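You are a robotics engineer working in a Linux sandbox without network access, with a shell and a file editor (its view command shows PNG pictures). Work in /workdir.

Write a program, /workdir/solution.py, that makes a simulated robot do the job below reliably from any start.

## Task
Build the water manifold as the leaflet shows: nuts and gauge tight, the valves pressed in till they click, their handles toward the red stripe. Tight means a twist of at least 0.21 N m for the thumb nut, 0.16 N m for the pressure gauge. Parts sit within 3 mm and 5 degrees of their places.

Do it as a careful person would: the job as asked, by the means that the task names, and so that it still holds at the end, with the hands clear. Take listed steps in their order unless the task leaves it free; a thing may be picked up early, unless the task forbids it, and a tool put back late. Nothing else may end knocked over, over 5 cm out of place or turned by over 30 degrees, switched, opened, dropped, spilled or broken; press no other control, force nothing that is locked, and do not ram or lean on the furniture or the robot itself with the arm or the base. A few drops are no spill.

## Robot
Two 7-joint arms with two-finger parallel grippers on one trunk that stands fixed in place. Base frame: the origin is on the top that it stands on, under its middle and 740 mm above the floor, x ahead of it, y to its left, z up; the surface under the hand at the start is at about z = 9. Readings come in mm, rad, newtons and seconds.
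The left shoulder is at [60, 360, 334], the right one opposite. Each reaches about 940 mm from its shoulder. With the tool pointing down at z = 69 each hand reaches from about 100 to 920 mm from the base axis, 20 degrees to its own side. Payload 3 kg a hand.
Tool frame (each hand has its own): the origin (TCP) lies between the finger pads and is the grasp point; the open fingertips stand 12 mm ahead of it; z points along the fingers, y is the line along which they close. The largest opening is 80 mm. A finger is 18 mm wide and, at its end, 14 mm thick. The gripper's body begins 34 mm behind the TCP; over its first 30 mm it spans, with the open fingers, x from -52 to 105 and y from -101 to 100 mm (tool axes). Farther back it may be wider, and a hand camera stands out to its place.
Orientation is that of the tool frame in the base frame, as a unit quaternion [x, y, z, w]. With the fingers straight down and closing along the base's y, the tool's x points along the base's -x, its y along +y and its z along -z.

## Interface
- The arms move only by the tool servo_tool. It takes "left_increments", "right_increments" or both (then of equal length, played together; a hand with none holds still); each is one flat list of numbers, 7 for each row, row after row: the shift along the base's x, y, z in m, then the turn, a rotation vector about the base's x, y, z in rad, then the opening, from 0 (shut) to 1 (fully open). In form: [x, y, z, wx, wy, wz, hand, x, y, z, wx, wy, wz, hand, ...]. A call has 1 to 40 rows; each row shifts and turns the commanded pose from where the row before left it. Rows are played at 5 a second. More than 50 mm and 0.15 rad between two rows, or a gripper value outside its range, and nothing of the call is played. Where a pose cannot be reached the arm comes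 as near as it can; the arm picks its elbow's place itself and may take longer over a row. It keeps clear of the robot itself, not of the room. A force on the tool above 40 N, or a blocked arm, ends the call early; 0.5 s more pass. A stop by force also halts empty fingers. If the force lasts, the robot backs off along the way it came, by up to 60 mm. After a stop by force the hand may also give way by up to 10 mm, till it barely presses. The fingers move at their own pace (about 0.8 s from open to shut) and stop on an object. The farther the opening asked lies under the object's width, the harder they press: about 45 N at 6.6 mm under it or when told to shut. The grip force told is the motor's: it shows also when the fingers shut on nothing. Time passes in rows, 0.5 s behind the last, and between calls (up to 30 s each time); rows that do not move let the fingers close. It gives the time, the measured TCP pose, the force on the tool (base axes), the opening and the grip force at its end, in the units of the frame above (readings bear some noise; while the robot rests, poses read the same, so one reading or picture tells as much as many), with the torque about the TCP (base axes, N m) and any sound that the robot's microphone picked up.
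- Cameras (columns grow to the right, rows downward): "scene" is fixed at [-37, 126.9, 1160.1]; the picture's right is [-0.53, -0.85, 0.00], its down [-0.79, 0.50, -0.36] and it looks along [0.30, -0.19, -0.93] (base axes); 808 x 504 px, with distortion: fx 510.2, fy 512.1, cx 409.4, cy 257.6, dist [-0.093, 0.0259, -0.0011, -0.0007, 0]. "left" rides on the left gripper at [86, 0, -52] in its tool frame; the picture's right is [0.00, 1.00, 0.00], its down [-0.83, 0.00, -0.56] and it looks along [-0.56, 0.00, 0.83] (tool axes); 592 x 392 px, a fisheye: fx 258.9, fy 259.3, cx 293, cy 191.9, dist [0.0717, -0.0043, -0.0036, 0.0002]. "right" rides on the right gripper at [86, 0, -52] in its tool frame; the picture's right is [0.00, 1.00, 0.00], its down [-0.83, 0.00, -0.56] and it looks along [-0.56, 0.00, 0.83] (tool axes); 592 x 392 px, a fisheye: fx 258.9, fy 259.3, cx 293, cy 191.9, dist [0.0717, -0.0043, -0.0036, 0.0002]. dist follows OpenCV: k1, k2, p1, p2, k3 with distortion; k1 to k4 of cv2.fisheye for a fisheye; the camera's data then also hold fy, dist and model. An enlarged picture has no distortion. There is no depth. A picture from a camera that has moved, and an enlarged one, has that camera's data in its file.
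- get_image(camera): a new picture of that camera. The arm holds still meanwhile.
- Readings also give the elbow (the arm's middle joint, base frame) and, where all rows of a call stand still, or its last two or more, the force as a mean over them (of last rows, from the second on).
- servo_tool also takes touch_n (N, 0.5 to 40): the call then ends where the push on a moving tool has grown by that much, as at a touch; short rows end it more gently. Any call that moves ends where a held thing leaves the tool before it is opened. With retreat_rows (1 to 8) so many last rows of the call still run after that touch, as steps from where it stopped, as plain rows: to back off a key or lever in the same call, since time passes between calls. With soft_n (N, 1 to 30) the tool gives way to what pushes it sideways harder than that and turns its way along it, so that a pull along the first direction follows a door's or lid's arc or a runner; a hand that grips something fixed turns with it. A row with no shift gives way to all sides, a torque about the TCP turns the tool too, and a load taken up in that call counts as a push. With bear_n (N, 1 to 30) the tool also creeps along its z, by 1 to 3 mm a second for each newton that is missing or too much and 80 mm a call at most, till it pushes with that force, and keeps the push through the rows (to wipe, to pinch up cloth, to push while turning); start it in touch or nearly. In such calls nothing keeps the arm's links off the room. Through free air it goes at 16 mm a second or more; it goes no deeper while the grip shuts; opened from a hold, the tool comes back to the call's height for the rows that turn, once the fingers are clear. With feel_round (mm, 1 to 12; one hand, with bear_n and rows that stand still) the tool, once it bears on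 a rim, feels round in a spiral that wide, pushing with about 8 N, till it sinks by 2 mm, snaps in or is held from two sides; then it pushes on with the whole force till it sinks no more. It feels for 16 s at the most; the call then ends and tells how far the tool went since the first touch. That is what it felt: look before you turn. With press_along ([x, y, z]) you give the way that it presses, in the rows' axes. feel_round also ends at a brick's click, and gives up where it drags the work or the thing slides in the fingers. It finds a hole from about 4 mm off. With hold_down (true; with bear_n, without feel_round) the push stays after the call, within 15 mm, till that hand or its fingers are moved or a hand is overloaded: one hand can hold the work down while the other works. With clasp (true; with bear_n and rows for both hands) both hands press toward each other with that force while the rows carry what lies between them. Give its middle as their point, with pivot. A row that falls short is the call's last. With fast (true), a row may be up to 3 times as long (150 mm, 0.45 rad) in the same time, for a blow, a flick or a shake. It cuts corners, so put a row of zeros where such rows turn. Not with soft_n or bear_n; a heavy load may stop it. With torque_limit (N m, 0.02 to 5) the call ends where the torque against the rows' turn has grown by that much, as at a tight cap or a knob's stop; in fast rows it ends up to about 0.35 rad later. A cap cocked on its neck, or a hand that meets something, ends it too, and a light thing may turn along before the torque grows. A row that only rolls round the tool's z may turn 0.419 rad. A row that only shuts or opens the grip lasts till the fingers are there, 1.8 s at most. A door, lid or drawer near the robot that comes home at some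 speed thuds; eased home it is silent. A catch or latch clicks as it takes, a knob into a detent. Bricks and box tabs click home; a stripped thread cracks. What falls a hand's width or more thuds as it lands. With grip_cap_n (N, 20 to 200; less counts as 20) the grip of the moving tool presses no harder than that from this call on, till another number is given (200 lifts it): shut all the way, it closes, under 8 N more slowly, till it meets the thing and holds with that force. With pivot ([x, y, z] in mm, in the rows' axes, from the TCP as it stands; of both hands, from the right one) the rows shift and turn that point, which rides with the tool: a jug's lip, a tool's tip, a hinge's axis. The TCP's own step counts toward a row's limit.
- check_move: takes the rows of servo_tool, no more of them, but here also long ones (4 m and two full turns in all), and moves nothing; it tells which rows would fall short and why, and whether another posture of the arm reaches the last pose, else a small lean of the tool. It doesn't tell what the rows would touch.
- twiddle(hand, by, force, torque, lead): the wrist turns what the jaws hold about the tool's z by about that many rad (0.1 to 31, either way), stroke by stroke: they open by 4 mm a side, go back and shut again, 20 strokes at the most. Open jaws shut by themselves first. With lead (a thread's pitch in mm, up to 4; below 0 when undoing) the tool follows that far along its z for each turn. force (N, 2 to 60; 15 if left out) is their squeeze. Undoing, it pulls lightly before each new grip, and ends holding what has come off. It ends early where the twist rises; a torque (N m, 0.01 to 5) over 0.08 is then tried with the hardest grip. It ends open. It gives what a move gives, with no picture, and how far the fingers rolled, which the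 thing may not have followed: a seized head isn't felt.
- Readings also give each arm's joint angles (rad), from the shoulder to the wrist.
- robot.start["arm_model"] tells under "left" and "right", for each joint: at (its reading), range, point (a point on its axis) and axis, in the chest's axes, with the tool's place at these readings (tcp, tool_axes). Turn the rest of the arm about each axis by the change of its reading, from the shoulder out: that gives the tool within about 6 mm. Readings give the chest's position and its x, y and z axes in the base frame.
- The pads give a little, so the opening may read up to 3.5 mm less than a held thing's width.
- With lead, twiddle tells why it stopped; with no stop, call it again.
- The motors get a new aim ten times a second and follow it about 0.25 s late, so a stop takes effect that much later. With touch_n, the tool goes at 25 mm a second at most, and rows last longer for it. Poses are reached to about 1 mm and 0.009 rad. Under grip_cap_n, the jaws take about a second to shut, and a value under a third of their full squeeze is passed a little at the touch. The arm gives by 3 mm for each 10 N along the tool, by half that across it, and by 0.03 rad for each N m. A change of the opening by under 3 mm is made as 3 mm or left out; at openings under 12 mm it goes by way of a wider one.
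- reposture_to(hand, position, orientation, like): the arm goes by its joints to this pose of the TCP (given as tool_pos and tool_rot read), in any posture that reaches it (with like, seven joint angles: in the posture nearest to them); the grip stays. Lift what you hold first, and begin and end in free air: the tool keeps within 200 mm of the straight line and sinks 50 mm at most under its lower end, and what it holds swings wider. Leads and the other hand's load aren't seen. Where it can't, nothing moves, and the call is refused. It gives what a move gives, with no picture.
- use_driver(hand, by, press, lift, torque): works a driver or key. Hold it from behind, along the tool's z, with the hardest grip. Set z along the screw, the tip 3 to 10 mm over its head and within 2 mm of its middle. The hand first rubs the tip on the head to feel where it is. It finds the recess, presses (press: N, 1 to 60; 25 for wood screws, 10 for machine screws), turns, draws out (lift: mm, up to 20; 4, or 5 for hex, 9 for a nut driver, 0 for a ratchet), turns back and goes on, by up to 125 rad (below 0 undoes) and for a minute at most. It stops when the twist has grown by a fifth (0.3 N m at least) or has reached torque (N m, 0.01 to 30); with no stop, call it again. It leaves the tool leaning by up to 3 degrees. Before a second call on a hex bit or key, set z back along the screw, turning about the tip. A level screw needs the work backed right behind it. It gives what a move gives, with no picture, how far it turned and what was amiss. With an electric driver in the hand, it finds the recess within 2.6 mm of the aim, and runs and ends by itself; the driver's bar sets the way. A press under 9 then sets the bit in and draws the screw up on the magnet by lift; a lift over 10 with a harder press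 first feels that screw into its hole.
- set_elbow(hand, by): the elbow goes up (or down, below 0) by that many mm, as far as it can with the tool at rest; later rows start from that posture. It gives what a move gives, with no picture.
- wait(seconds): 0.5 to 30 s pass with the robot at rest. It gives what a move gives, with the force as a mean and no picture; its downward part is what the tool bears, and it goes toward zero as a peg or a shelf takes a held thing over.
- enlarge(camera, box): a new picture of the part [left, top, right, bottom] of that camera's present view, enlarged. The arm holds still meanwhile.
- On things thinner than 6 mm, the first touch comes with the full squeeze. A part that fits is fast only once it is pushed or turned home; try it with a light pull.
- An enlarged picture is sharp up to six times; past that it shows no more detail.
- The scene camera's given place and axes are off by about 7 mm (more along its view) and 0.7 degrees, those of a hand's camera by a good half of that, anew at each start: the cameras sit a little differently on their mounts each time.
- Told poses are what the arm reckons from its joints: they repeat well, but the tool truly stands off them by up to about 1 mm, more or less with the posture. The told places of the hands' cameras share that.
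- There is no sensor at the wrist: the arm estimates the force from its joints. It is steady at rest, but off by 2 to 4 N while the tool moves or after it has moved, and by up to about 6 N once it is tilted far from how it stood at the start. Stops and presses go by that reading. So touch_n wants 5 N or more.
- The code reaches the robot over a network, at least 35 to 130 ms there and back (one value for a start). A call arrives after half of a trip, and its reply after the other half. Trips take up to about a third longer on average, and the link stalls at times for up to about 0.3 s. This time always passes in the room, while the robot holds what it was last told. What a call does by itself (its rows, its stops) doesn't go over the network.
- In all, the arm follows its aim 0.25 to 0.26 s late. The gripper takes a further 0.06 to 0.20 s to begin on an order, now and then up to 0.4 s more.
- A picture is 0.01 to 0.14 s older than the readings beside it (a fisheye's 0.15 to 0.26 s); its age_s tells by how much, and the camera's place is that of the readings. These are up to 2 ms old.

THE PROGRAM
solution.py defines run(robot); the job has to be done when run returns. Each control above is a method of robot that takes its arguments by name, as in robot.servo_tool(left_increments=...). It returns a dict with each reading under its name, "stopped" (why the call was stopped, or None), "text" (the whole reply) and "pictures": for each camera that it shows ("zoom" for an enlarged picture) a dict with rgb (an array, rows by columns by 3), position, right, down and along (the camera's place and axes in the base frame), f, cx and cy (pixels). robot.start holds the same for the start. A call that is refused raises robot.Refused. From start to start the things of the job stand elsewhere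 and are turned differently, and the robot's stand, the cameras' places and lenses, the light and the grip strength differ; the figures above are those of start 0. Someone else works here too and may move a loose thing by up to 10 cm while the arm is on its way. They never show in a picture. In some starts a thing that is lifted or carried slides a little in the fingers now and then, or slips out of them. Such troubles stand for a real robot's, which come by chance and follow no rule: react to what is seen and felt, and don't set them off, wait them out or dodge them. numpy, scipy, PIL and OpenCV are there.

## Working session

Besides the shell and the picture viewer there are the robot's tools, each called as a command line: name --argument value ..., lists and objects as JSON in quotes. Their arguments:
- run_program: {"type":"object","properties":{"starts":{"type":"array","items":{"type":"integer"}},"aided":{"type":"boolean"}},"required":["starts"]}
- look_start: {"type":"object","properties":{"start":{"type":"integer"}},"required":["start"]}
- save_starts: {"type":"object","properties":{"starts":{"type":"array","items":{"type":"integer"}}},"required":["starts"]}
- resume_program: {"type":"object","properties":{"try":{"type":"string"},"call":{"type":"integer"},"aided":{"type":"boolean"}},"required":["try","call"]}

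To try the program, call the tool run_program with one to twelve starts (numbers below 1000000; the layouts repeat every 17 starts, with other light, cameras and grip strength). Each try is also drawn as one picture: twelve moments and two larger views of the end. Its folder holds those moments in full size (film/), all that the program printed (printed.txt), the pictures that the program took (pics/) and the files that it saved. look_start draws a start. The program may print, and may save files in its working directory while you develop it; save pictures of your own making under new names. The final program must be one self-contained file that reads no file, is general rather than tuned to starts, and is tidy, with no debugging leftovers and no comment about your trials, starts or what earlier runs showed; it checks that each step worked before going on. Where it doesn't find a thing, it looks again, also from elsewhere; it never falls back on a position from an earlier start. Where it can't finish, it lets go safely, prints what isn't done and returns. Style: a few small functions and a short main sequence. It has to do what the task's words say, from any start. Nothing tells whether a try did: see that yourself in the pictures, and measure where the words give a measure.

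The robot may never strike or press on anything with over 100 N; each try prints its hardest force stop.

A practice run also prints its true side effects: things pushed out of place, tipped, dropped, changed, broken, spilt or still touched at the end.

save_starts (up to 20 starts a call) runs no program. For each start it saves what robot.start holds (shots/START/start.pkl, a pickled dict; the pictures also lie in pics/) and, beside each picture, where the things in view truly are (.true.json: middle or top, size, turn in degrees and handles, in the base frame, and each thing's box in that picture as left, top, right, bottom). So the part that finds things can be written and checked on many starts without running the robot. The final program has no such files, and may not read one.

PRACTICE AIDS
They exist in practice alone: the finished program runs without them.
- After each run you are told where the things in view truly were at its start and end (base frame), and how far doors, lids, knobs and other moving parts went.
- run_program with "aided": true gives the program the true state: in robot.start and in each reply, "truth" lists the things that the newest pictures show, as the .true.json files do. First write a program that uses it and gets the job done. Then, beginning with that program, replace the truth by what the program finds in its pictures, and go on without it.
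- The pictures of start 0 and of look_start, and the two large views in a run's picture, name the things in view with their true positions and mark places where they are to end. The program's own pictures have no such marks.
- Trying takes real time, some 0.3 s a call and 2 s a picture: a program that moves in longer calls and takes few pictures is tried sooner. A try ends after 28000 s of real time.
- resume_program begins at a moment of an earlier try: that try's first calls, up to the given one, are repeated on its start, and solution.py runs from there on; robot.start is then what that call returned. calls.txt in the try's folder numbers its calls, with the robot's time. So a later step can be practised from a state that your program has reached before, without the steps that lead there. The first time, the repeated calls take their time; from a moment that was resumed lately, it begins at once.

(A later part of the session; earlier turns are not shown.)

```bash
cd /workdir && cat src/plan.py src/main.py
```

```text
# ---------------------------------------------------------------- the parts and how they can be held

SPARE, TIGHT, BACK = 12, 6, 60


def pinches(point, closing, width, cost, depths=(0, 4, 8)):
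    """Grasps across a thing from all sides: the tool's pose in the thing's frame, the width and the cost."""
    first = -Z if abs(closing[2]) < 0.5 else X
    for y, angle, depth in itertools.product((closing, -closing), np.radians(np.arange(0, 360, 15)), depths):
        z = apply(spin(y, angle), first)
        yield pose(point - depth * z, np.array([np.cross(y, z), y, z]).T), width, cost + depth ** 2 / 50


def round_pinches(point, width, cost, depths=(0, 4, 8), step=30):
    for angle in np.radians(np.arange(0, 180, step)):
        yield from pinches(point, apply(spin(Z, angle), X), width, cost, depths)


class Kind(Looks):
    """A kind of part: how it looks, lies, is held and goes in."""

    def __init__(self, name, shape, step, ups, turns, grasps, lean):
        super().__init__(shape, step)
        self.name, self.ups, self.lean = name, ups, lean
        self.hover = shift(z=40 + self.radius / 4)
        self.turns = np.array([spin(Z, 2 * np.pi * k / turns) for k in range(turns)])
        self.grasps, self.widths, self.costs = (np.array(column) for column in zip(*grasps))
        fits = self.room_for(2, np.eye(4), [(shape, np.eye(4))]) > 0
        self.grasps, self.widths, self.costs = self.grasps[fits], self.widths[fits], self.costs[fits]

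    def room_for(self, spare, T, things):
        """The room that a hand, opened by so much more than needed, has at each grasp of a part at T."""
        room = np.zeros(len(self.grasps))
        for width in set(self.widths):
            room[self.widths == width] = gaps(hand_shape(min(80, int(width) + spare), BACK), T @ self.grasps[self.widths == width], things, 12)
        return room

    def beside(self, hold, width):
        """The added cost of each grasp while the other hand has this hold."""
        room = self.room_for(SPARE, np.eye(4), [(hand_shape(width + SPARE, BACK), hold)])
        return np.where(room > 3, (12 - room) / 4, np.inf)

    @functools.cache
    def beside_grasp(self, k):
        return self.beside(self.grasps[k], int(self.widths[k]))


def bar_kind(colour):
    grasps = [grasp for y in (8, -20, 36, -50, 66) for grasp in pinches((0, y, 20), X, 29, abs(y - 8) / 12, (0, 6, 11))]
    grasps += [*pinches((0, 8, 15), Z, 30, 1, (2,)), *pinches((0, -52, 15), Z, 30, 5, (2,))]
    grasps += [grasp for y in PORTS[1:] for grasp in round_pinches((0, y, 42.5), 28, 4, (0,))]
    return Kind(f"{colour} bar", bar_shape(colour), 8, [Z, X, -X], 1, grasps, 0.8)


def valve_kind(colour):
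    grasps = [*round_pinches(Z * 4.5, 15, 0.5, step=15), *round_pinches(Z * 62, 22, 1.5, step=15), *pinches(Z * 33.4, Z, 67, 2),
              *pinches(Z * 44, Y, 23, 0), *pinches((6, 0, 44), X, 35, 1), *pinches((6, 0, 30), X, 35, 1)]
    grasps += [grasp for x in (-6, 6) for grasp in pinches((x, 0, 33.4), Z, 67, 3.5, (4, 8))]
    return Kind(f"{colour} valve", valve_shape(colour), 3.5, [Y, -Y, X, Z, -Z], 1, grasps, 0.28)


@functools.cache
def kinds():
    strap = [grasp for x in (0, -25, 25, -50, 50) for grasp in pinches((x, 0, 13), Y, 24, abs(x) / 40, (2, 5, 8))]
    strap += [grasp for x in (0, -42, 42) for grasp in pinches((x, 0, 13), Z, 8, 1, (2,))]
    gauge = [*round_pinches(Z * 31, 50, 0, (0, 4, 12)), *round_pinches(Z * 8, 19, 1, (0, 4)), *pinches(Z * 21, Z, 42, 3, (0,))]
    nut = [*round_pinches(Z * 13, 31, 0, (2.5, 8)), *round_pinches(Z * -2, 17, 2, (0,))]
    return {kind.name: kind for kind in [
        bar_kind("red"), bar_kind("blue"), valve_kind("red"), valve_kind("blue"),
        Kind("gauge", GAUGE, 4, [Z, -Z, X + Z], 12, gauge, 0.1), Kind("strap", STRAP, 4.5, [Z, -Z, Y], 2, strap, 0.8),
        Kind("nut", NUT, 3, [Z, -Z, X], 12, nut, 0.1)]}


class Part:
    def __init__(self, kind, T=None):
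        self.kind, self.T, self.placed, self.tries = kind, T, False, 0

    @property
    def middle(self):
        return apply(self.T, self.kind.centre)


# ---------------------------------------------------------------- choosing grasps

HANDOVER = 4


def reach_costs(cell, arm, tools, aside, without=None):
    """Postures for tool poses shifted aside, and the cost of reaching both those and the poses themselves."""
    if not len(tools):
        return np.zeros((0, 7)), np.zeros(0)
    q, cost = arm.chain.solve(tools)
    q_aside, reached = arm.chain.follow(aside, q, 16)
    wrist = hand_shape(40)[-1:]
    room = np.minimum(cell.room(arm, q, wrist, without=without), cell.room(arm, q_aside, wrist, without=without))
    room = np.minimum(room, gaps(hand_shape(40), aside, [cell.other(arm).foot]) - 10)
    return q_aside, np.where(reached & (room > 5), (cost + arm.chain.strain(q_aside)) / 2 + 10 / room.clip(5), np.inf)


def placings(cell, arm, kind, goals, holds, widths):
    """For each hold the cost of putting the part at its best goal, which goal that is, and the posture above it."""
    tools = goals[None] @ holds[:, None]
    room = np.array([gaps(hand_shape(int(width) + TIGHT, BACK), row, cell.things(), 10) if -hold[2, 2] > math.cos(kind.lean)
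                     else np.zeros(len(goals)) for row, hold, width in zip(tools, holds, widths)])
    cost, q = np.full(room.shape, np.inf), np.zeros((*room.shape, 7))
    q[room > 0.8], cost[room > 0.8] = reach_costs(cell, arm, tools[room > 0.8], kind.hover @ tools[room > 0.8])
    best = cost.argmin(1)
    return cost.min(1) + 20 * (1 + holds[:, 2, 2]), best, q[np.arange(len(holds)), best]


def prospects(cell, kind, goals):
    """For each arm what each grasp will cost till the part is at a goal, with one handover at most."""
    direct = {arm: placings(cell, arm, kind, goals, kind.grasps, kind.widths)[0] + kind.costs for arm in cell.arms}
    upright = np.flatnonzero(kind.grasps[:, 2, 2] < -0.99)
    return {arm: np.min([direct[arm]] + [kind.costs + HANDOVER + kind.beside_grasp(int(k)) + direct[cell.other(arm)][k]
                                         for k in upright if direct[cell.other(arm)][k] < np.inf], 0)
            for arm in cell.arms}


def pickings(cell, part, goals):
    """The ways to pick a part up that lead to a goal, best first: arm, grasp, opening and the posture before it."""
    kind, options, later = part.kind, [], prospects(cell, part.kind, goals)
    wide, narrow = (kind.room_for(spare, part.T, cell.things(part)) for spare in (SPARE, TIGHT))
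    ks = np.flatnonzero(narrow > 1)
    for arm in cell.arms:
        tools = part.T @ kind.grasps[ks]
        postures, costs = reach_costs(cell, arm, tools, tools @ shift(z=-BACK), part)
        costs += (3 - wide[ks]).clip(0, 5) + 3 * (1 + tools[:, 2, 2]) + cell.rng.random(len(ks)) * 2 * (part.tries - 1)
        for i in np.argsort(costs + np.minimum(later[arm][ks], 12))[:min(30, np.isfinite(costs).sum())]:
            k = int(ks[i])
            twice = kind.costs[k] + HANDOVER + np.min(kind.beside_grasp(k) + later[cell.other(arm)])
            opening = kind.widths[k] + (SPARE if wide[k] > min(2, narrow[k] - 0.5) else TIGHT)
            options.append((costs[i] + min(later[arm][k], twice), arm, k, opening, postures[i]))
    return [option[1:] for option in sorted(options, key=lambda option: option[0]) if option[0] < 60]


def draggings(cell, part):
    """The ways to slide a part to where more grasps reach it, best first: arm, shift and the posture over the part."""
    kind, things, options = part.kind, cell.things(part), []
    top = apply(part.T, kind.heart) * [1, 1, 0] + Z * apply(part.T, kind.corners)[:, 2].max()
    tools = np.array([pose(top) @ spin(Z, yaw) @ pose(turn=lean) @ DOWN @ shift(z=-12) for yaw in np.radians(np.arange(0, 360, 30))
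                      for lean in np.array([0 * X, X, -X, Y, -Y]) * 0.3])
    starts = [(arm, *reach_costs(cell, arm, tools, shift(z=BACK) @ tools, part)) for arm in cell.arms]
    for angle, length in itertools.product(np.radians(np.arange(0, 360, 20)), (40, 90, 180)):
        way = apply(spin(Z, angle), length * X)
        path = shifts(np.linspace(0, way, 10))
        room = gaps(kind.shape, path @ part.T, things[1:])
        if room.min() > min(room[0] - 0.5, 4) and part.middle[0] + way[0] > 110 and abs(part.middle[1] + way[1] - cell.plate.T[1, 3]) < 700:
            gain = np.sqrt((kind.room_for(SPARE, path[-1] @ part.T, things) > 2).mean()) * 60 - length / 40
            clear = gaps(hand_shape(0, BACK), path[:, None] @ tools, things, 10).reshape(10, -1).min(0)
            for arm, postures, costs in starts:
                costs = np.where(clear > 3, costs + reach_costs(cell, arm, tools, path[-1] @ tools, part)[1] - clear / 3, np.inf)
                options.append((costs.min() + 30 * (1 + tools[costs.argmin(), 2, 2]) - gain, arm, way, postures[costs.argmin()]))
    return [option[1:] for option in sorted(options, key=lambda option: option[0]) if option[0] < 60]


def meeting(cell, giver, grasp):
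    """Where the giver should hold its part for the other hand to take a grasp: the cost and both postures."""
    taker = cell.other(giver)
    poses = np.tile(np.eye(4), (3000, 1, 1))
    poses[:, :3, :3] = Rotation.random(3000, random_state=0).as_matrix()
    poses[:, :3, 3] = cell.rng.uniform((280, -170, 130), (470, 170, 270), (3000, 3)) - poses[:, :3, :3] @ giver.load.kind.centre
    ease = sum(((poses @ hold)[:, :3, 2] * unit(poses[:, :3, 3] - arm.chain.point[0] - 200 * Z)).sum(1)
               for arm, hold in ((giver, giver.hold), (taker, grasp)))
    poses = poses[np.argsort(-ease)[:120]]
    q_giver, cost = giver.chain.solve(poses @ giver.hold)
    q_taker, more = reach_costs(cell, taker, poses @ grasp, poses @ grasp @ shift(z=-BACK))
    room = np.minimum(cell.room(giver, q_giver), gaps(hand_shape(80, BACK), poses @ grasp, cell.things()))
    links = norm(giver.chain.links(q_giver)[:, :9, None] - taker.chain.links(q_taker)[:, None, :9], axis=3).min((1, 2))
    cost = np.where((room > BERTH) & (links > ARMS_APART + 50), cost + more + poses[:, 2, 3] / 100, np.inf)
    k = cost.argmin()
    return cost[k], q_giver[k], q_taker[k]


# ---------------------------------------------------------------- putting parts in

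PITCH = 1.5


@dataclasses.dataclass
class Step:
    """One part to put in: its seat on its base, how high over it the part enters and rests, and what makes it fast."""
    name: str
    base: str
    seat: np.ndarray
    enters: float
    rests: float = 0
    fasten: object = None


def aim(cell, arm, base, seat):
    """See the held part and its place in the same picture; the tool's pose with the part seated."""
    view = measure_hold(cell, arm)
    others = [thing for thing in cell.things() if thing[1] is not base.T] + [(arm.load.kind.shape, arm.T @ inv(arm.hold))]
    place, fits = base.kind.fit([view], base.T, others, np.diag([.1, .1, .02, .002, .002, .005]), (3, 2, 1.2))
    note("aim", (place @ seat - base.T @ seat)[:3, 3], "q %.2f" % fits)
    return place @ seat @ arm.hold


def put_in(cell, arm, base, step):
    """Bring the held part over its place and lower it till it rests there; the tool's pose with the part seated."""
    kind = arm.load.kind
    _, (k,), (q,) = placings(cell, arm, kind, base.T @ step.seat @ kind.turns, arm.hold[None], [arm.gap])
    seat = step.seat @ kind.turns[k]
    travel(cell, arm, q)
    for height in (step.enters + 10, step.enters + 3):
        seated = aim(cell, arm, base, seat)
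        arm.slide(shift(z=height) @ seated, 4, touch_n=8)
    arm.slide(shift(z=step.rests - 3) @ seated, 2, touch_n=6)
    note("left", (arm.T - seated)[:3, 3])
    if (arm.T - seated)[2, 3] > step.rests + 2.5:
        arm.play((0, 0, 0), (0, 0, 0), 3, bear_n=8, feel_round=3, press_along=[0, 0, -1])
        note("left after feeling", (arm.T - seated)[:3, 3])
    if (arm.T - seated)[2, 3] > step.rests + 2.5 or arm.gap < arm.width - 4:
        arm.slide(kind.hover @ arm.T, touch_n=15)
        raise Trouble(f"the {kind.name} does not go in")
    return seated


def screw(torque, arm, seated):
    """Start the part on its thread under a light push, see that it has caught, and turn it down till it is tight."""
    ahead = np.array([arm.chain.low[6], arm.chain.high[6]]) - arm.q[6]
    roll = np.clip((ahead * (arm.chain.axis[6] @ arm.chain.tool[:3, 2])).max() - 0.1, 0.5, 2.4)
    arm.play((0, 0, 0), -Z * roll / 20, 20, bear_n=6, pivot=((arm.T @ inv(arm.hold) - arm.T)[:3, 3] * [1, 1, 0]).tolist())
    started = arm.T
    note("started", (arm.T - seated)[:3, 3])
    reply = arm.slide(shift(z=6) @ started, 0.6, touch_n=9)
    note("pull", reply["stopped"], (arm.T - started)[:3, 3])
    arm.slide(started, 1, touch_n=6)
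    for _ in range(4):
        reply = arm.call("twiddle", hand=arm.name, by=float(np.clip(4.5 * (arm.T - seated)[2, 3], 8, 28)), lead=0.9 * PITCH, torque=torque)
        note("left", (arm.T - seated)[:3, 3])
        if "twist" in (reply["stopped"] or ""):
            return True
    return False


def press(arm, seated):
    """Push the part home till it clicks."""
    for force in (30, 37):
        reply = arm.slide(shift(z=-15) @ seated, 1, touch_n=force)
        note("left", (arm.T - seated)[:3, 3])
        if "snap" in reply["text"] or "click" in reply["text"]:
            return True
    return False


def sits(cell, arm, part, goal):
    """Whether pictures from two sides show the part at its goal."""
    arm.rest()
    views = look_about(cell, apply(goal, part.kind.centre), 180 + part.kind.radius / 2, cell.look(arm))
    part.T, quality = part.kind.fit(views, goal, cell.things(part), np.diag([.3, .3, .3, .05, .05, .3]), (5, 3, 2, 1.2))
    distance, angle = apart(part.T, goal)
    note("sits", part.kind.name, (part.T - goal)[:3, 3], np.degrees(rotvec(part.T @ inv(goal))), "q %.2f" % quality, err(cell, part.kind, part.T))
    return quality > 0.35 and distance < 2.8 and angle < 0.08


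def install(cell, step):
    """Fetch a part, put it in, make it fast and see that it sits."""
    kind = kinds()[step.name]
    base = next((part for part in cell.parts if part.kind.name == step.base), cell.plate)
    goals = base.T @ step.seat @ kind.turns
    arm = fetch(cell, kind, goals)
    part, seated = arm.load, put_in(cell, arm, base, step)
    fast = step.fasten and step.fasten(arm, seated)
    let_go(arm, TIGHT + 1)
    goal = min(goals, key=lambda goal: apart(goal, part.T)[1])
    part.placed = sits(cell, arm, part, goal) and (fast or not step.fasten) or bool(fast)
    if not part.placed:
        raise Trouble(f"the {kind.name} does not sit in its place")


STEPS = [Step("blue bar", "plate", shift(45, 0, 26.2), 18), Step("red bar", "plate", shift(-45, 0, 26.2), 18),
         *(Step("strap", "plate", shift(0, y, 47.2), 24) for y in STUDS),
         *(Step("nut", "plate", shift(0, y, 64), 16, 8, functools.partial(screw, 0.33)) for y in STUDS),
         Step("gauge", "blue bar", shift(0, GAUGE_PORT, 37.8), 8, 4.5, functools.partial(screw, 0.27)),
         *(Step(f"{colour} valve", f"{colour} bar", pose((0, y, 30.8), Z * np.pi), 15, 7, press)
           for colour in ("blue", "red") for y in PORTS)]


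def persist(cell, action, *arguments):
    """Try an action till it works, eight times at most."""
    for attempt in range(8):
        try:
            return action(cell, *arguments)
        except Trouble as trouble:
            print(f"Trouble: {trouble}")
            note("TROUBLE", trouble)
            with contextlib.suppress(Trouble):
                recover(cell, keep=attempt % 2 == 0)
    raise Trouble("given up")


def run(robot):
    cell, todo = Cell(robot), list(STEPS)
    cell.start = robot.start
    with contextlib.suppress(Trouble):
        survey(cell)
        while todo:
            save(cell, "s%d" % (13 - len(todo)))
            persist(cell, install, todo[0])
            todo.pop(0)
    for arm in cell.arms:
        with contextlib.suppress(Trouble):
            recover(cell, keep=False)
            park(cell, arm, [cell.other(arm).q])
    print("Not done: " + ", ".join(step.name for step in todo) if todo else "The manifold is built.")
    final(cell)
```

```bash
cd /workdir && cat src/work.py devlog.py lg.sh
```

```text
# ---------------------------------------------------------------- taking parts

HELD, SLIPPED = [.04, .04, .04, .01, .03, .02], [1, .04, 1, .01, 1, .02]


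def look_about(cell, place, distance, *views):
    """Pictures of a place from two sides, with those that there are already."""
    def from_aside(_, ways):
        return 6 * (1 - ways[:, 2]) + sum(25 * np.maximum(0, ways @ unit(view.T[:3, 3] - place) - 0.8) for view in views)

    while len(views) < 2:
        views += (cell.look(go_look(cell, cell.arms, place, distance, (0.1, 0.4, 0.65, 0.9), from_aside)),)
    return views


def seek_missing(cell, place):
    """Seek the parts whose place is not known: about a place, then on the whole bench."""
    if any(part.T is None for part in cell.parts):
        with contextlib.suppress(Trouble):
            find_parts(cell, look_about(cell, place * [1, 1, 0], 330), place, (220, 220))
    if any(part.T is None for part in cell.parts):
        find_parts(cell, overview(cell, cell.rng.uniform(-70, 70, 2)), apply(cell.plate.T, (40, 0, 0)), (400, 740))


def inspect(cell, part):
    """Look at a part from two sides and learn how it, and what lies about it, stands now."""
    middle = part.middle
    views = look_about(cell, middle, 210 + part.kind.radius / 2)
    for other in cell.parts:
        if other.T is not None and not other.placed and norm(other.middle - middle) < 150 + other.kind.radius:
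            mask_known(views, cell.things(other))
            if other is part or other.kind.match(views, other.T[None])[1] > 0.8:
                other.T = search(other.kind, views, cell.things(other), apply(other.T, [other.kind.heart]), other.T)
    find_parts(cell, views, middle, (140, 140))
    if part.T is None or norm(part.middle - middle) > 40:
        seek_missing(cell, middle)
        raise Trouble(f"the {part.kind.name} has been moved")


def close_up(cell, arm, kind, T):
    arm.rest()
    return cell.look(arm, apply(T, kind.corners))


def grasp(arm, part, k):
    """From before a grasp: go in, close the fingers and see that they hold the part."""
    before, opening, goal, width = arm.T, arm.opening, part.T @ part.kind.grasps[k], part.kind.widths[k]
    if not arm.slide(goal @ shift(z=-BACK / 3), touch_n=8)["stopped"]:
        arm.slide(goal, touch_n=8)
    if apart(arm.T, goal)[0] < 3.5:
        arm.grip(0)
        if -4.5 < arm.gap - width < 4:
            arm.load, arm.width = part, arm.gap
            arm.hold = part.kind.grasps[k] @ pose((inv(goal) @ arm.T)[:3, 3] * [1, 0, 1])
            return
        arm.grip(opening)
    arm.slide(before, touch_n=15)
    raise Trouble(f"the {part.kind.name} was not where the fingers went")


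def measure_hold(cell, arm, *views):
    """See how the part lies between the fingers, where it may have slid or tipped; the picture of that."""
    arm.rest()
    if arm.gap < arm.width - 4:
        raise Trouble(f"the {arm.load.kind.name} has slipped out")
    kind, views, things = arm.load.kind, [cell.look(arm), *views], cell.things()
    T, quality = kind.fit(views, arm.T @ inv(arm.hold), things, slack_along(arm.T, HELD), (5, 3, 2, 1.2))
    note("hold", kind.name, (inv(arm.T) @ T - inv(arm.hold))[:3, 3], np.degrees(rotvec(inv(arm.T) @ T @ arm.hold)), "q %.2f" % quality, err(cell, kind, T))
    if quality < 0.5:
        slid = [arm.T @ pose((0, 0, z), Y * tip) @ inv(arm.hold) for z in (0, 7) for tip in np.radians(np.arange(-30, 31, 10))]
        best = max((kind.fit(views, each, things, slack_along(arm.T, SLIPPED), (8, 4, 2, 1.2)) for each in slid), key=lambda fit: fit[1])
        note("slid?", (inv(arm.T) @ best[0] - inv(arm.hold))[:3, 3], np.degrees(rotvec(inv(arm.T) @ best[0] @ arm.hold)), "q %.2f" % best[1], err(cell, kind, best[0]))
        T = best[0] if best[1] > quality + 0.25 else T
    arm.hold = inv(T) @ arm.T
    return views[0]


def drag_clear(cell, part):
    """Slide a part out of a tight spot, with the shut fingertips on top of it."""
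    def drag(arm, way, q):
        note("drag", part.kind.name, arm.name, part.middle, way)
        arm.grip(0)
        travel(cell, arm, q)
        arm.slide(shift(z=-BACK - 20) @ arm.T, 3, touch_n=6)
        arm.play(way / 30, (0, 0, 0), 30, bear_n=7, press_along=[0, 0, -1])
        arm.slide(shift(z=BACK) @ arm.T, 8)
        part.T = pose(way) @ part.T

    first_that_works(drag, draggings(cell, part)[:6])


def pick_up(cell, kind, goals):
    """Take up a loose part of a kind in a way that leads to one of the goals."""
    def approach(arm, k, opening, q):
        note("pick", kind.name, arm.name, opening, kind.grasps[k][:3, 3], kind.grasps[k][:3, 2], (part.T @ kind.grasps[k])[:3, 2])
        arm.grip(opening)
        travel(cell, arm, q)

    loose = [part for part in cell.parts if part.kind is kind and not part.placed and part.T is not None]
    if not loose:
        seek_missing(cell, goals[0, :3, 3])
        raise Trouble(f"no {kind.name} was to be seen")
    part = min(loose, key=lambda part: (norm(part.middle - goals[0, :3, 3]) > 70, part.tries))
    part.tries += 1
    inspect(cell, part)
    if part.tries % 3 == 0 or not (options := pickings(cell, part, goals)):
        drag_clear(cell, part)
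        raise Trouble(f"the {kind.name} lay in a tight spot")
    arm, k, _, _ = first_that_works(approach, options[:10])
    T, quality = kind.fit([close_up(cell, arm, kind, part.T)], part.T, cell.things(part), LEVEL)
    note("last look", (T - part.T)[:3, 3], np.degrees(rotvec(T @ inv(part.T))), "q %.2f" % quality, err(cell, kind, T))
    if quality < 0.35:
        raise Trouble(f"the {kind.name} has been moved")
    part.T = T
    grasp(arm, part, k)
    if arm.slide(shift(z=15) @ arm.T, touch_n=15)["stopped"] and arm.gap > arm.width - 4:
        let_go(arm, TIGHT)
        raise Trouble(f"the {kind.name} is stuck")
    arm.slide(shift(z=kind.radius / 4) @ arm.T @ shift(z=-BACK * 0.7), 8, touch_n=20)
    measure_hold(cell, arm)


def hand_over(cell, giver, goals):
    """Pass the part to the other hand, which takes it by a grasp that leads to a goal."""
    def meet(k, q_giver, q_taker):
        note("meet", kind.widths[k], kind.grasps[k][:3, 3], kind.grasps[k][:3, 2], giver.chain.forward(q_giver[None])[0][0][:3, 2:].T)
        taker.grip(kind.widths[k] + SPARE)
        travel(cell, giver, q_giver)
        swing_to(cell, taker, q_taker)

    part, kind, taker = giver.load, giver.load.kind, cell.other(giver)
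    costs = prospects(cell, kind, goals)[taker] + kind.beside(giver.hold, round(giver.gap) + 1)
    options = [(k, *meeting(cell, giver, kind.grasps[k])) for k in np.argsort(costs)[:4] if costs[k] < np.inf]
    options.sort(key=lambda option: costs[option[0]] + option[1])
    k, _, _ = first_that_works(meet, [(k, *postures) for k, cost, *postures in options if cost < 60])
    view = close_up(cell, taker, kind, giver.T @ inv(giver.hold))
    measure_hold(cell, giver, view)
    T = giver.T @ inv(giver.hold)
    part.T, quality = kind.fit([view], T, [], FREE * 0.03)
    note("taker sees", (inv(T) @ part.T)[:3, 3], np.degrees(rotvec(inv(T) @ part.T)), "q %.2f" % quality, err(cell, kind, part.T))
    if kind.beside(giver.hold, round(giver.gap) - 4)[k] == np.inf:
        raise Trouble(f"the {kind.name} has slid in the fingers")
    grasp(taker, part, k)
    let_go(giver, SPARE)
    measure_hold(cell, taker)


def fetch(cell, kind, goals):
    """Get a part of a kind into a hand that can put it at one of the goals; that arm."""
    if not any(arm.load for arm in cell.arms):
        pick_up(cell, kind, goals)
    for _ in range(4):
        arm = max(cell.arms, key=lambda arm: bool(arm.load))
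        if placings(cell, arm, kind, goals, arm.hold[None], [arm.gap])[0][0] < 30:
            return arm
        hand_over(cell, arm, goals)
    raise Trouble(f"the {kind.name} cannot be brought to its place")


def let_go(arm, spare):
    """Open the fingers and draw back."""
    arm.load.T, arm.load = arm.T @ inv(arm.hold), None
    arm.grip(max(arm.width + spare, arm.gap))
    arm.slide(arm.T @ shift(z=-BACK), 10)


def set_down(cell, arm):
    """Lay what the hand holds on a free spot of the bench."""
    kind, spots = arm.load.kind, grid(cell.plate.T[:3, 3], (180, 540), 60).reshape(-1, 3)
    poses = shift(z=2) @ rest_poses(kind, spots)[::3]
    poses = poses[gaps(kind.shape, poses, cell.things()[1:]) > 45]
    poses = poses[gaps(hand_shape(round(arm.gap) + SPARE, BACK), poses @ arm.hold, cell.things(), 12) > 1]
    tools = poses[cell.rng.permutation(len(poses))[:150]] @ arm.hold
    q, cost = reach_costs(cell, arm, tools, kind.hover @ tools)
    best = np.argsort(cost + norm(tools[:, :2, 3] - (400, 0), axis=1) / 100)[:5]
    first_that_works(travel, [(cell, arm, q[k]) for k in best if cost[k] < np.inf])
    arm.slide(shift(z=-15) @ inv(kind.hover) @ arm.T, 3, touch_n=6)
    let_go(arm, SPARE)


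def recover(cell, keep):
    """After trouble: seek a part that has left the fingers, and keep or lay down one that has not."""
    for arm in cell.arms:
        if arm.load:
            arm.grip(0)
            if arm.gap < arm.width - 4:
                arm.load.T, arm.load = None, None
                arm.grip(80)
                seek_missing(cell, arm.T[:3, 3])
            elif not keep:
                set_down(cell, arm)


# ==== dev
import pickle,time,os
np.set_printoptions(precision=2,suppress=True,linewidth=200)
_LOG=open('log.txt','w'); _N=[0]; _T0=time.time(); _VIEWS=[]; _TR=[]
def note(*a):
    print('  #',*a,file=_LOG,flush=True)
_call=Arm.call
def _logged(self,control,**k):
    try: r=_call(self,control,**k)
    except Trouble as e:
        print('REFUSED',self.name,e,file=_LOG,flush=True); raise
    _N[0]+=1
    if control not in('wait',):
        extra={a:b for a,b in k.items() if 'increments' not in a and a not in('position','orientation','like','hand','camera')}
        inc=k.get(self.name+'_increments')
        known=('time_s','left_','right_','chest','left ','right ','stops so far','truth')
        txt=' | '.join(l[:230] for l in r['text'].split('\n') if l and not l.startswith(known)) if control not in('get_image','enlarge') else len(_VIEWS)
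        print(_N[0],'%.0fs/%.0f'%(self.readings['time_s'],time.time()-_T0),self.name[0].upper(),control[:6],extra or '',('d=%s'%(np.array(inc[:3])*len(inc)/7*1000)) if inc else '',self.T[:3,3],'F',self.read('contact_force'),'gap',self.gap,txt,file=_LOG,flush=True)
    return r
Arm.call=_logged
_look=Cell.look
def _look2(self,arm,points=None):
    v=_look(self,arm,points); pic=list(arm.readings['pictures'].values())[0]
    _VIEWS.append(1)
    tr=arm.readings.get('truth'); _TR[:]=[tr]+_TR[:8]
    pickle.dump(dict(truth=tr,pic=pic,h=arm.name,mount=arm.mount,tool=v.tool,gap=arm.gap,q=[a.q for a in self.arms],gaps=[a.gap for a in self.arms],hold=arm.hold if arm.load else None,load=arm.load and arm.load.kind.name,
       plate=self.plate and self.plate.T,parts=[(p.kind.name,p.T,p.placed) for p in self.parts]),open('v%03d.pkl'%(len(_VIEWS)-1),'wb'))
    return v
Cell.look=_look2
def save(cell,name):
    ix=lambda p:None if p is None else cell.parts.index(p)
    S=dict(n=_N[0],plate=cell.plate.T,fix=[T for _,T in cell.fixtures[4:]],parts=[(p.kind.name,p.T,p.placed) for p in cell.parts],arms=[(a.mount,a.opening,ix(a.load),a.hold,a.camera) for a in cell.arms],start={k:v for k,v in cell.start.items()} if name=='s0' else None)
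    pickle.dump(S,open(name+'.pkl','wb')); print('SAVED',name,'call',_N[0],file=_LOG,flush=True)
def restore(robot,path):
    S=pickle.load(open(path,'rb')); S['start']=pickle.load(open(os.path.dirname(path)+'/s0.pkl','rb'))['start']; now=robot.start; _N[0]=S['n']
    class R:
        start=S['start']
        def __getattr__(s,k): return getattr(robot,k)
    cell=Cell(R()); cell.start=S['start']; cell.arms[0].readings.update(now)
    cell.plate=Part(Looks(PLATE,6),S['plate']); cell.unseen.clear()
    cell.fixtures+=[(PLATE,cell.plate.T),(WALLS,cell.plate.T),(BLOCK,S['fix'][0]),(LEAFLET,S['fix'][1])]
    for n,T,pl in S['parts']:
        cell.parts.append(Part(kinds()[n],T)); cell.parts[-1].placed=pl
    for a,(m,o,l,h,c) in zip(cell.arms,S['arms']): a.mount,a.opening,a.load,a.hold=m,o,None if l is None else cell.parts[l],h
    return cell
def truth(cell,word):
    for t in cell.arms[0].readings.get('truth') or []:
        if word in str(t.get('name')): note('TRUTH',{k:v for k,v in t.items() if k not in ('box','boxes')})

_NAMES={'red bar':'hot water manifold','blue bar':'cold water manifold','red valve':'hot outlet valve','blue valve':'cold outlet valve','nut':'thumb nut','gauge':'pressure gauge','strap':'clamp strap'}
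def err(cell,kind,T):
    c=apply(T,kind.centre); best=None
    for tr in _TR:
        ts=[t for t in tr or [] if t['name']==_NAMES[kind.name]]
        if ts:
            t=min(ts,key=lambda t:np.linalg.norm(c-t['centre']))
            if best is None or np.linalg.norm(c-t['centre'])<np.linalg.norm(c-best['centre'])-30: best=t
    if best is None: return ''
    return 'ERR %s tilt %.0f/%s'%(np.round(c-best['centre'],1),np.degrees(np.arccos(np.clip(T[2,2],-1,1))),best.get('tilt'))
def final(cell):
        r=cell.arms[0].call('get_image',camera='scene'); tr=r.get('truth') or []
        for t in tr: note('END',t['name'],apply(inv(cell.plate.T),t['centre']).round(1),t['yaw'],t.get('tilt'))
#!/bin/bash
# lg.sh start [all]
d=$(ls -d /workdir/runs/${R:-*}_start$1 | tail -1); echo $d
if [ "$2" = all ]; then cat $d/log.txt; else grep -v " repost  .*gap [0-9.]* $\| get_im \| enlarg \|servo_ .*gap [0-9.]* $" $d/log.txt; fi | sed 's/the force on the tool changed by.*/TOUCH/; s/  */ /g' | cut -c1-${W:-220}
```

```bash
cd /workdir && for s in 0 2 6 7 8 13 14; do echo "== $s"; grep -h "# started\|# pull\|twiddl" runs/022_start$s/log.txt | sed 's/the force on the tool changed by.*N/TOUCH/; s/  */ /g' | cut -c1-250; done | head -90
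```

```text
== 0
 # started [ 0.29 -0.05 6.95]
 # pull stopped in row 11 (right hand): the force on the tool changed by as much as was asked; the commanded pose now lies on the row's line, as far along as the tool got [0. 0. 0.]
235 470s/882 R twiddl {'by': 28.0, 'lead': 1.35, 'torque': 0.33} [339.9 44.8 83.1] F [ 1.8 -1.4 -2.6] gap 48.5 fingers rolled: 16.93 | strokes: 6
236 535s/961 R twiddl {'by': 17.75263284985806, 'lead': 1.35, 'torque': 0.33} [339.7 45. 79.1] F [1. 1.7 1.5] gap 48.5 fingers rolled: 15.708 | strokes: 6
237 571s/1014 R twiddl {'by': 8.0, 'lead': 1.35, 'torque': 0.33} [339.9 45. 77.9] F [ 0.9 -0.8 0.1] gap 49.0 fingers rolled: 3.211 | strokes: 4 | stopped: the twist at the wrist rose to the torque asked for
 # started [2.77 0.5 6.98]
 # pull stopped in row 11 (left hand): the force on the tool changed by as much as was asked; the commanded pose now lies on the row's line, as far along as the tool got [0. 0. 0.]
310 763s/1291 L twiddl {'by': 28.0, 'lead': 1.35, 'torque': 0.33} [ 340.4 -225.1 83. ] F [-0.8 -0.2 0.1] gap 47.6 fingers rolled: 16.057 | strokes: 6
311 827s/1396 L twiddl {'by': 14.7733462555422, 'lead': 1.35, 'torque': 0.33} [ 339.8 -224.8 80.4] F [-1.6 0.3 -1.6] gap 47.6 fingers rolled: 14.765 | strokes: 6
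312 864s/1470 L twiddl {'by': 8.0, 'lead': 1.35, 'torque': 0.33} [ 340. -224.7 79.9] F [ 0.9 -0.4 0.1] gap 47.8 fingers rolled: 4.695 | strokes: 4 | stopped: the twist at the wrist rose to the torque asked for
 # started [0.53 2.85 3.44]
 # pull stopped in row 11 (left hand): the force on the tool changed by as much as was asked; the commanded pose now lies on the row's line, as far along as the tool got [0. 0. 0.]
351 990s/1684 L twiddl {'by': 15.480347409895082, 'lead': 1.35, 'torque': 0.27} [ 384.7 -173.2 96.4] F [-0.7 0. 1.2] gap 74.5 fingers rolled: 15.481 | strokes: 6
352 1015s/1725 L twiddl {'by': 8.0, 'lead': 1.35, 'torque': 0.27} [ 384.7 -173.9 95.7] F [-1.1 -1.8 -1. ] gap 74.3 fingers rolled: 0.768 | strokes: 3 | stopped: the twist at the wrist rose to the torque asked for
== 2
 # started [0.06 1. 6.93]
 # pull stopped in row 8 (right hand): the force on the tool changed by as much as was asked; the commanded pose now lies on the row's line, as far along as the tool got [0. 0. 0.]
301 643s/1245 R twiddl {'by': 28.0, 'lead': 1.35, 'torque': 0.33} [289.9 95.4 83.7] F [ 1.5 -0.6 1.4] gap 48.1 fingers rolled: 16.581 | strokes: 6
302 709s/1345 R twiddl {'by': 20.365602846234438, 'lead': 1.35, 'torque': 0.33} [290.1 95. 80. ] F [0.4 0.1 1.7] gap 48.6 fingers rolled: 15.708 | strokes: 6
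303 745s/1413 R twiddl {'by': 8.0, 'lead': 1.35, 'torque': 0.33} [289.9 95.1 78.9] F [1.4 0.4 1.5] gap 47.6 fingers rolled: 3.194 | strokes: 4 | stopped: the twist at the wrist rose to the torque asked for
 # started [ 1.7 -0.5 7.46]
 # pull stopped in row 9 (left hand): the force on the tool changed by as much as was asked; the commanded pose now lies on the row's line, as far along as the tool got [0. 0. 0.]
345 876s/1616 L twiddl {'by': 28.0, 'lead': 1.35, 'torque': 0.33} [ 290.1 -175.2 83.4] F [-0.2 0. -1.3] gap 47.6 fingers rolled: 16.232 | strokes: 6
346 940s/1714 L twiddl {'by': 19.641102418992, 'lead': 1.35, 'torque': 0.33} [ 290.7 -174.1 80.1] F [-0.8 -1.1 1.1] gap 47.6 fingers rolled: 15.882 | strokes: 6
347 976s/1774 L twiddl {'by': 8.0, 'lead': 1.35, 'torque': 0.33} [ 290.4 -173.9 78.7] F [-1.6 -0.9 1. ] gap 47.6 fingers rolled: 3.648 | strokes: 4 | stopped: the twist at the wrist rose to the torque asked for
 # started [ 0.12 -0.57 4.43]
 # pull stopped in row 11 (left hand): the force on the tool changed by as much as was asked; the commanded pose now lies on the row's line, as far along as the tool got [0. 0. 0.]
427 1210s/2236 L twiddl {'by': 19.929624095475802, 'lead': 1.35, 'torque': 0.27} [ 335.8 -123.4 94.4] F [-0.3 -0.2 -0.6] gap 74.1 fingers rolled: 16.232 | strokes: 6
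428 1234s/2275 L twiddl {'by': 8.0, 'lead': 1.35, 'torque': 0.27} [ 335.7 -123.6 94.3] F [-1.8 -1. 1.6] gap 74.1 fingers rolled: 0.017 | strokes: 2 | stopped: the twist at the wrist rose to the torque asked for
== 6
 # started [-0.28 0.95 7.09]
 # pull stopped in row 11 (right hand): the force on the tool changed by as much as was asked; the commanded pose now lies on the row's line, as far along as the tool got [0. 0. 0.]
233 479s/893 R twiddl {'by': 28.0, 'lead': 1.35, 'torque': 0.33} [340.3 244.4 82.7] F [-0.1 0.5 0. ] gap 47.7 fingers rolled: 16.406 | strokes: 6
234 542s/979 R twiddl {'by': 13.907236969936918, 'lead': 1.35, 'torque': 0.33} [341.1 244.9 79.1] F [ 0.9 0. -1. ] gap 47.7 fingers rolled: 13.91 | strokes: 6
235 578s/1033 R twiddl {'by': 8.0, 'lead': 1.35, 'torque': 0.33} [340.4 244. 78.3] F [ 0.6 -0.2 -0.9] gap 47.7 fingers rolled: 4.957 | strokes: 5 | stopped: the twist at the wrist rose to the torque asked for
 # started [0.16 1.11 7.01]
 # pull stopped in row 11 (right hand): the force on the tool changed by as much as was asked; the commanded pose now lies on the row's line, as far along as the tool got [0. 0. 0.]
276 712s/1213 R twiddl {'by': 28.0, 'lead': 1.35, 'torque': 0.33} [340. -25.4 84.2] F [ 0.4 -1.5 -1.8] gap 48.5 fingers rolled: 16.581 | strokes: 6
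277 777s/1305 R twiddl {'by': 21.659682979083343, 'lead': 1.35, 'torque': 0.33} [340.2 -25.6 81.1] F [ 0.7 0.8 -1.2] gap 48.4 fingers rolled: 15.708 | strokes: 6
278 813s/1367 R twiddl {'by': 8.0, 'lead': 1.35, 'torque': 0.33} [340. -25.9 80.3] F [-0.1 -0.5 -0.4] gap 48.8 fingers rolled: 3.456 | strokes: 4 | stopped: the twist at the wrist rose to the torque asked for
 # started [ 1.4 -1.28 4.21]
 # pull stopped in row 3 (right hand): the force on the tool changed by as much as was asked; the commanded pose now lies on the row's line, as far along as the tool got [0. 0. 0.]
317 950s/1599 R twiddl {'by': 18.932881642442155, 'lead': 1.35, 'torque': 0.27} [385.6 26.7 96.6] F [ 0.2 0.7 -0.1] gap 73.8 fingers rolled: 15.568 | strokes: 7 | stopped: the twist at the wrist rose to the torque asked for
== 7
 # started [-1.53 0.74 6.8 ]
 # pull stopped in row 11 (right hand): the force on the tool changed by as much as was asked; the commanded pose now lies on the row's line, as far along as the tool got [ 0. -0.1 0.1]
240 489s/946 R twiddl {'by': 28.0, 'lead': 1.35, 'torque': 0.33} [340.5 144.9 83.3] F [ 0.8 0. -0.3] gap 47.7 fingers rolled: 16.581 | strokes: 6
241 553s/1036 R twiddl {'by': 19.35152192683504, 'lead': 1.35, 'torque': 0.33} [340.4 144.9 80.8] F [-1.1 -0.3 -0.9] gap 47.7 fingers rolled: 15.708 | strokes: 6
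242 588s/1082 R twiddl {'by': 8.10152192683504, 'lead': 1.35, 'torque': 0.33} [340.5 144.5 80.4] F [-0.5 0. -0.9] gap 47.7 fingers rolled: 3.211 | strokes: 4 | stopped: the twist at the wrist rose to the torque asked for
 # started [0.1 2.49 7.43]
 # pull stopped in row 8 (right hand): the force on the tool changed by as much as was asked; the commanded pose now lies on the row's line, as far along as the tool got [0. 0. 0.]
281 708s/1245 R twiddl {'by': 28.0, 'lead': 1.35, 'torque': 0.33} [ 340.4 -125.1 81.4] F [-0.4 0. -0.2] gap 48.3 fingers rolled: 15.882 | strokes: 6
282 759s/1320 R twiddl {'by': 11.820506439483175, 'lead': 1.35, 'torque': 0.33} [ 340.7 -123.6 79.2] F [-0.9 -1.5 -0.2] gap 47.9 fingers rolled: 11.816 | strokes: 5
283 805s/1405 R twiddl {'by': 8.0, 'lead': 1.35, 'torque': 0.33} [ 340.3 -124.7 76.7] F [-1.4 -0.3 -0.9] gap 48.1 fingers rolled: 7.365 | strokes: 5 | stopped: the twist at the wrist rose to the torque asked for
 # started [0.47 0.03 5.49]
 # pull stopped in row 8 (left hand): the force on the tool changed by as much as was asked; the commanded pose now lies on the row's line, as far along as the tool got [0. 0. 0.]
322 937s/1626 L twiddl {'by': 24.69821797291931, 'lead': 1.35, 'torque': 0.27} [385.3 -74. 100.2] F [ 2.3 -1.1 1.9] gap 64.3 fingers rolled: 15.743 | strokes: 7 | stopped: the twist at the wrist rose to the torque asked for
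== 8
 # started [-0.72 0.65 7.24]
 # pull stopped in row 11 (right hand): the force on the tool changed by as much as was asked; the commanded pose now lies on the row's line, as far along as the tool got [0. 0. 0.]
235 495s/924 R twiddl {'by': 28.0, 'lead': 1.35, 'torque': 0.33} [340. 44.5 83.2] F [-0.2 -0.1 0.8] gap 48.2 fingers rolled: 16.93 | strokes: 6
236 560s/1002 R twiddl {'by': 17.739715339883425, 'lead': 1.35, 'torque': 0.33} [340.1 45.6 79.3] F [1.1 0.3 0.2] gap 48.2 fingers rolled: 15.708 | strokes: 6
237 587s/1038 R twiddl {'by': 8.0, 'lead': 1.35, 'torque': 0.33} [340. 44.7 78. ] F [ 0.6 1.1 -0.5] gap 48.2 fingers rolled: 2.443 | strokes: 3 | stopped: the twist at the wrist rose to the torque asked for
 # started [ 2.88 -1.24 8.05]
 # pull stopped in row 11 (left hand): the force on the tool changed by as much as was asked; the commanded pose now lies on the row's line, as far along as the tool got [0. 0. 0.]
313 782s/1296 L twiddl {'by': 28.0, 'lead': 1.35, 'torque': 0.33} [ 339.9 -225.1 83.8] F [ 2.6 -0.1 -0.9] gap 48.2 fingers rolled: 16.232 | strokes: 6
314 846s/1381 L twiddl {'by': 23.16191185538451, 'lead': 1.35, 'torque': 0.33} [ 339.8 -225.2 80.8] F [ 2.4 -0.1 -1.1] gap 48.2 fingers rolled: 15.708 | strokes: 6
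315 882s/1444 L twiddl {'by': 9.66191185538451, 'lead': 1.35, 'torque': 0.33} [ 339.6 -225.3 79.7] F [ 0.8 0.8 -0.4] gap 48.6 fingers rolled: 3.648 | strokes: 4 | stopped: the twist at the wrist rose to the torque asked for
 # started [0.49 0.57 4.19]
 # pull stopped in row 11 (left hand): the force on the tool changed by as much as was asked; the commanded pose now lies on the row's line, as far along as the tool got [0. 0. 0.]
401 1099s/1779 L twiddl {'by': 18.85741558936008, 'lead': 1.35, 'torque': 0.27} [ 385.4 -173.2 95.3] F [ 1.8 -0.5 0.9] gap 74.5 fingers rolled: 16.057 | strokes: 6
402 1122s/1814 L twiddl {'by': 8.0, 'lead': 1.35, 'torque': 0.27} [ 384.4 -173.2 95. ] F [2.3 0.6 0.4] gap 74.5 fingers rolled: 0.192 | strokes: 2 | stopped: the twist at the wrist rose to the torque asked for
== 13
 # started [0.61 0.47 7.41]
 # pull None [0. 0. 0.]
303 629s/1067 R twiddl {'by': 28.0, 'lead': 1.35, 'torque': 0.33} [290.5 245. 83.4] F [ 0.7 -0.7 0.1] gap 48.2 fingers rolled: 16.057 | strokes: 6
304 692s/1135 R twiddl {'by': 17.15450171272959, 'lead': 1.35, 'torque': 0.33} [290.1 245.1 80.7] F [-0.3 -1. 0.1] gap 48.1 fingers rolled: 15.882 | strokes: 6
305 736s/1207 R twiddl {'by': 8.0, 'lead': 1.35, 'torque': 0.33} [290.7 244.9 79.9] F [-0.2 0.2 -0.1] gap 47.5 fingers rolled: 3.473 | strokes: 5 | stopped: the twist at the wrist rose to the torque asked for
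 # started [2.73 2.01 7.22]
 # pull stopped in row 3 (left hand): the force on the tool changed by as much as was asked; the commanded pose now lies on the row's line, as far along as the tool got [ 0. -0.1 0. ]
344 856s/1390 L twiddl {'by': 28.0, 'lead': 1.35, 'torque': 0.33} [290.5 -24.9 82.9] F [0.6 0. 2.2] gap 47.7 fingers rolled: 16.232 | strokes: 6
345 919s/1487 L twiddl {'by': 15.395108850546968, 'lead': 1.35, 'torque': 0.33} [290.2 -25.3 79.2] F [ 0.3 -0.2 1.9] gap 47.7 fingers rolled: 15.394 | strokes: 6
346 954s/1552 L twiddl {'by': 8.0, 'lead': 1.35, 'torque': 0.33} [290.2 -25. 78.8] F [-1. 0. -0.8] gap 47.9 fingers rolled: 3.979 | strokes: 4 | stopped: the twist at the wrist rose to the torque asked for
 # started [ 0.23 -0.61 3.72]
 # pull stopped in row 10 (right hand): the force on the tool changed by as much as was asked; the commanded pose now lies on the row's line, as far along as the tool got [0. 0. 0.]
385 1090s/1766 R twiddl {'by': 16.717601062592998, 'lead': 1.35, 'torque': 0.27} [335. 26.9 97.9] F [ 1.5 -0.5 0.2] gap 74.9 fingers rolled: 15.568 | strokes: 7 | stopped: the twist at the wrist rose to the torque asked for
== 14
 # started [-0.43 1.65 6.97]
 # pull stopped in row 5 (right hand): the force on the tool changed by as much as was asked; the commanded pose now lies on the row's line, as far along as the tool got [0. 0. 0.]
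```

```bash
cd /workdir && for s in 0 1 2 3 6 7 8 9 11 12 13 14; do echo "== $s"; grep -h "TROUBLE" runs/022_start$s/log.txt | cut -c1-100 | uniq -c; grep -h REFUSED runs/022_start$s/log.txt | cut -c1-200 | sort | uniq -c; done
```

```text
== 0
      2   # TROUBLE reposture_to was refused: it found no way there; nothing moved
      1   # TROUBLE the red valve has slipped out
      2   # TROUBLE the red valve was not where the fingers went
      1   # TROUBLE the red valve lay in a tight spot
      1   # TROUBLE no way was found
     32 REFUSED right reposture_to was refused: it found no way there; nothing moved
== 1
      1   # TROUBLE the red bar was not where the fingers went
      3   # TROUBLE reposture_to was refused: it found no way there; nothing moved
      1   # TROUBLE the red bar lay in a tight spot
      3   # TROUBLE reposture_to was refused: it found no way there; nothing moved
      1 REFUSED left reposture_to was refused: it found no way there; nothing moved
      6 REFUSED right reposture_to was refused: it found no way there; nothing moved
== 2
      1   # TROUBLE no way was found
      1   # TROUBLE the red bar was not where the fingers went
      7 REFUSED left reposture_to was refused: it found no way there; nothing moved
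      5 REFUSED right reposture_to was refused: it found no way there; nothing moved
== 3
      2   # TROUBLE the red bar has been moved
      1   # TROUBLE the red bar lay in a tight spot
      5   # TROUBLE reposture_to was refused: it found no way there; nothing moved
     19 REFUSED left reposture_to was refused: it found no way there; nothing moved
== 6
      1   # TROUBLE the blue valve was not where the fingers went
      1   # TROUBLE reposture_to was refused: it found no way there; nothing moved
      2 REFUSED left reposture_to was refused: it found no way there; nothing moved
      1 REFUSED right reposture_to was refused: it found no way there; nothing moved
== 7
      7 REFUSED left reposture_to was refused: it found no way there; nothing moved
== 8
      4   # TROUBLE reposture_to was refused: it found no way there; nothing moved
      1 REFUSED left reposture_to was refused: it found no way there; nothing moved
      8 REFUSED right reposture_to was refused: it found no way there; nothing moved
== 9
     11   # TROUBLE reposture_to was refused: it found no way there; nothing moved
     12 REFUSED left reposture_to was refused: it found no way there; nothing moved
      1 REFUSED right reposture_to was refused: it found no way there; nothing moved
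== 11
      2   # TROUBLE the red bar has been moved
      1   # TROUBLE the red bar lay in a tight spot
      1   # TROUBLE the left arm has no free way
      2   # TROUBLE reposture_to was refused: it found no way there; nothing moved
      1   # TROUBLE the red bar lay in a tight spot
      1   # TROUBLE reposture_to was refused: it found no way there; nothing moved
      3 REFUSED left reposture_to was refused: it found no way there; nothing moved
== 12
      5   # TROUBLE reposture_to was refused: it found no way there; nothing moved
      1   # TROUBLE no gauge was to be seen
      3   # TROUBLE the gauge was not where the fingers went
      1   # TROUBLE the gauge does not sit in its place
      1   # TROUBLE the gauge has been moved
      2   # TROUBLE no gauge was to be seen
      5 REFUSED left reposture_to was refused: it found no way there; nothing moved
== 13
      4   # TROUBLE reposture_to was refused: it found no way there; nothing moved
      2   # TROUBLE the blue valve was not where the fingers went
      1   # TROUBLE the blue valve lay in a tight spot
      2   # TROUBLE no way was found
      1   # TROUBLE the red valve lay in a tight spot
      5 REFUSED left reposture_to was refused: it found no way there; nothing moved
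     15 REFUSED right reposture_to was refused: it found no way there; nothing moved
== 14
      2   # TROUBLE reposture_to was refused: it found no way there; nothing moved
      2   # TROUBLE the gauge was not where the fingers went
      1   # TROUBLE the gauge does not sit in its place
      1   # TROUBLE the gauge has been moved
      2   # TROUBLE no gauge was to be seen
      1   # TROUBLE the gauge has been moved
      4 REFUSED right reposture_to was refused: it found no way there; nothing moved
```

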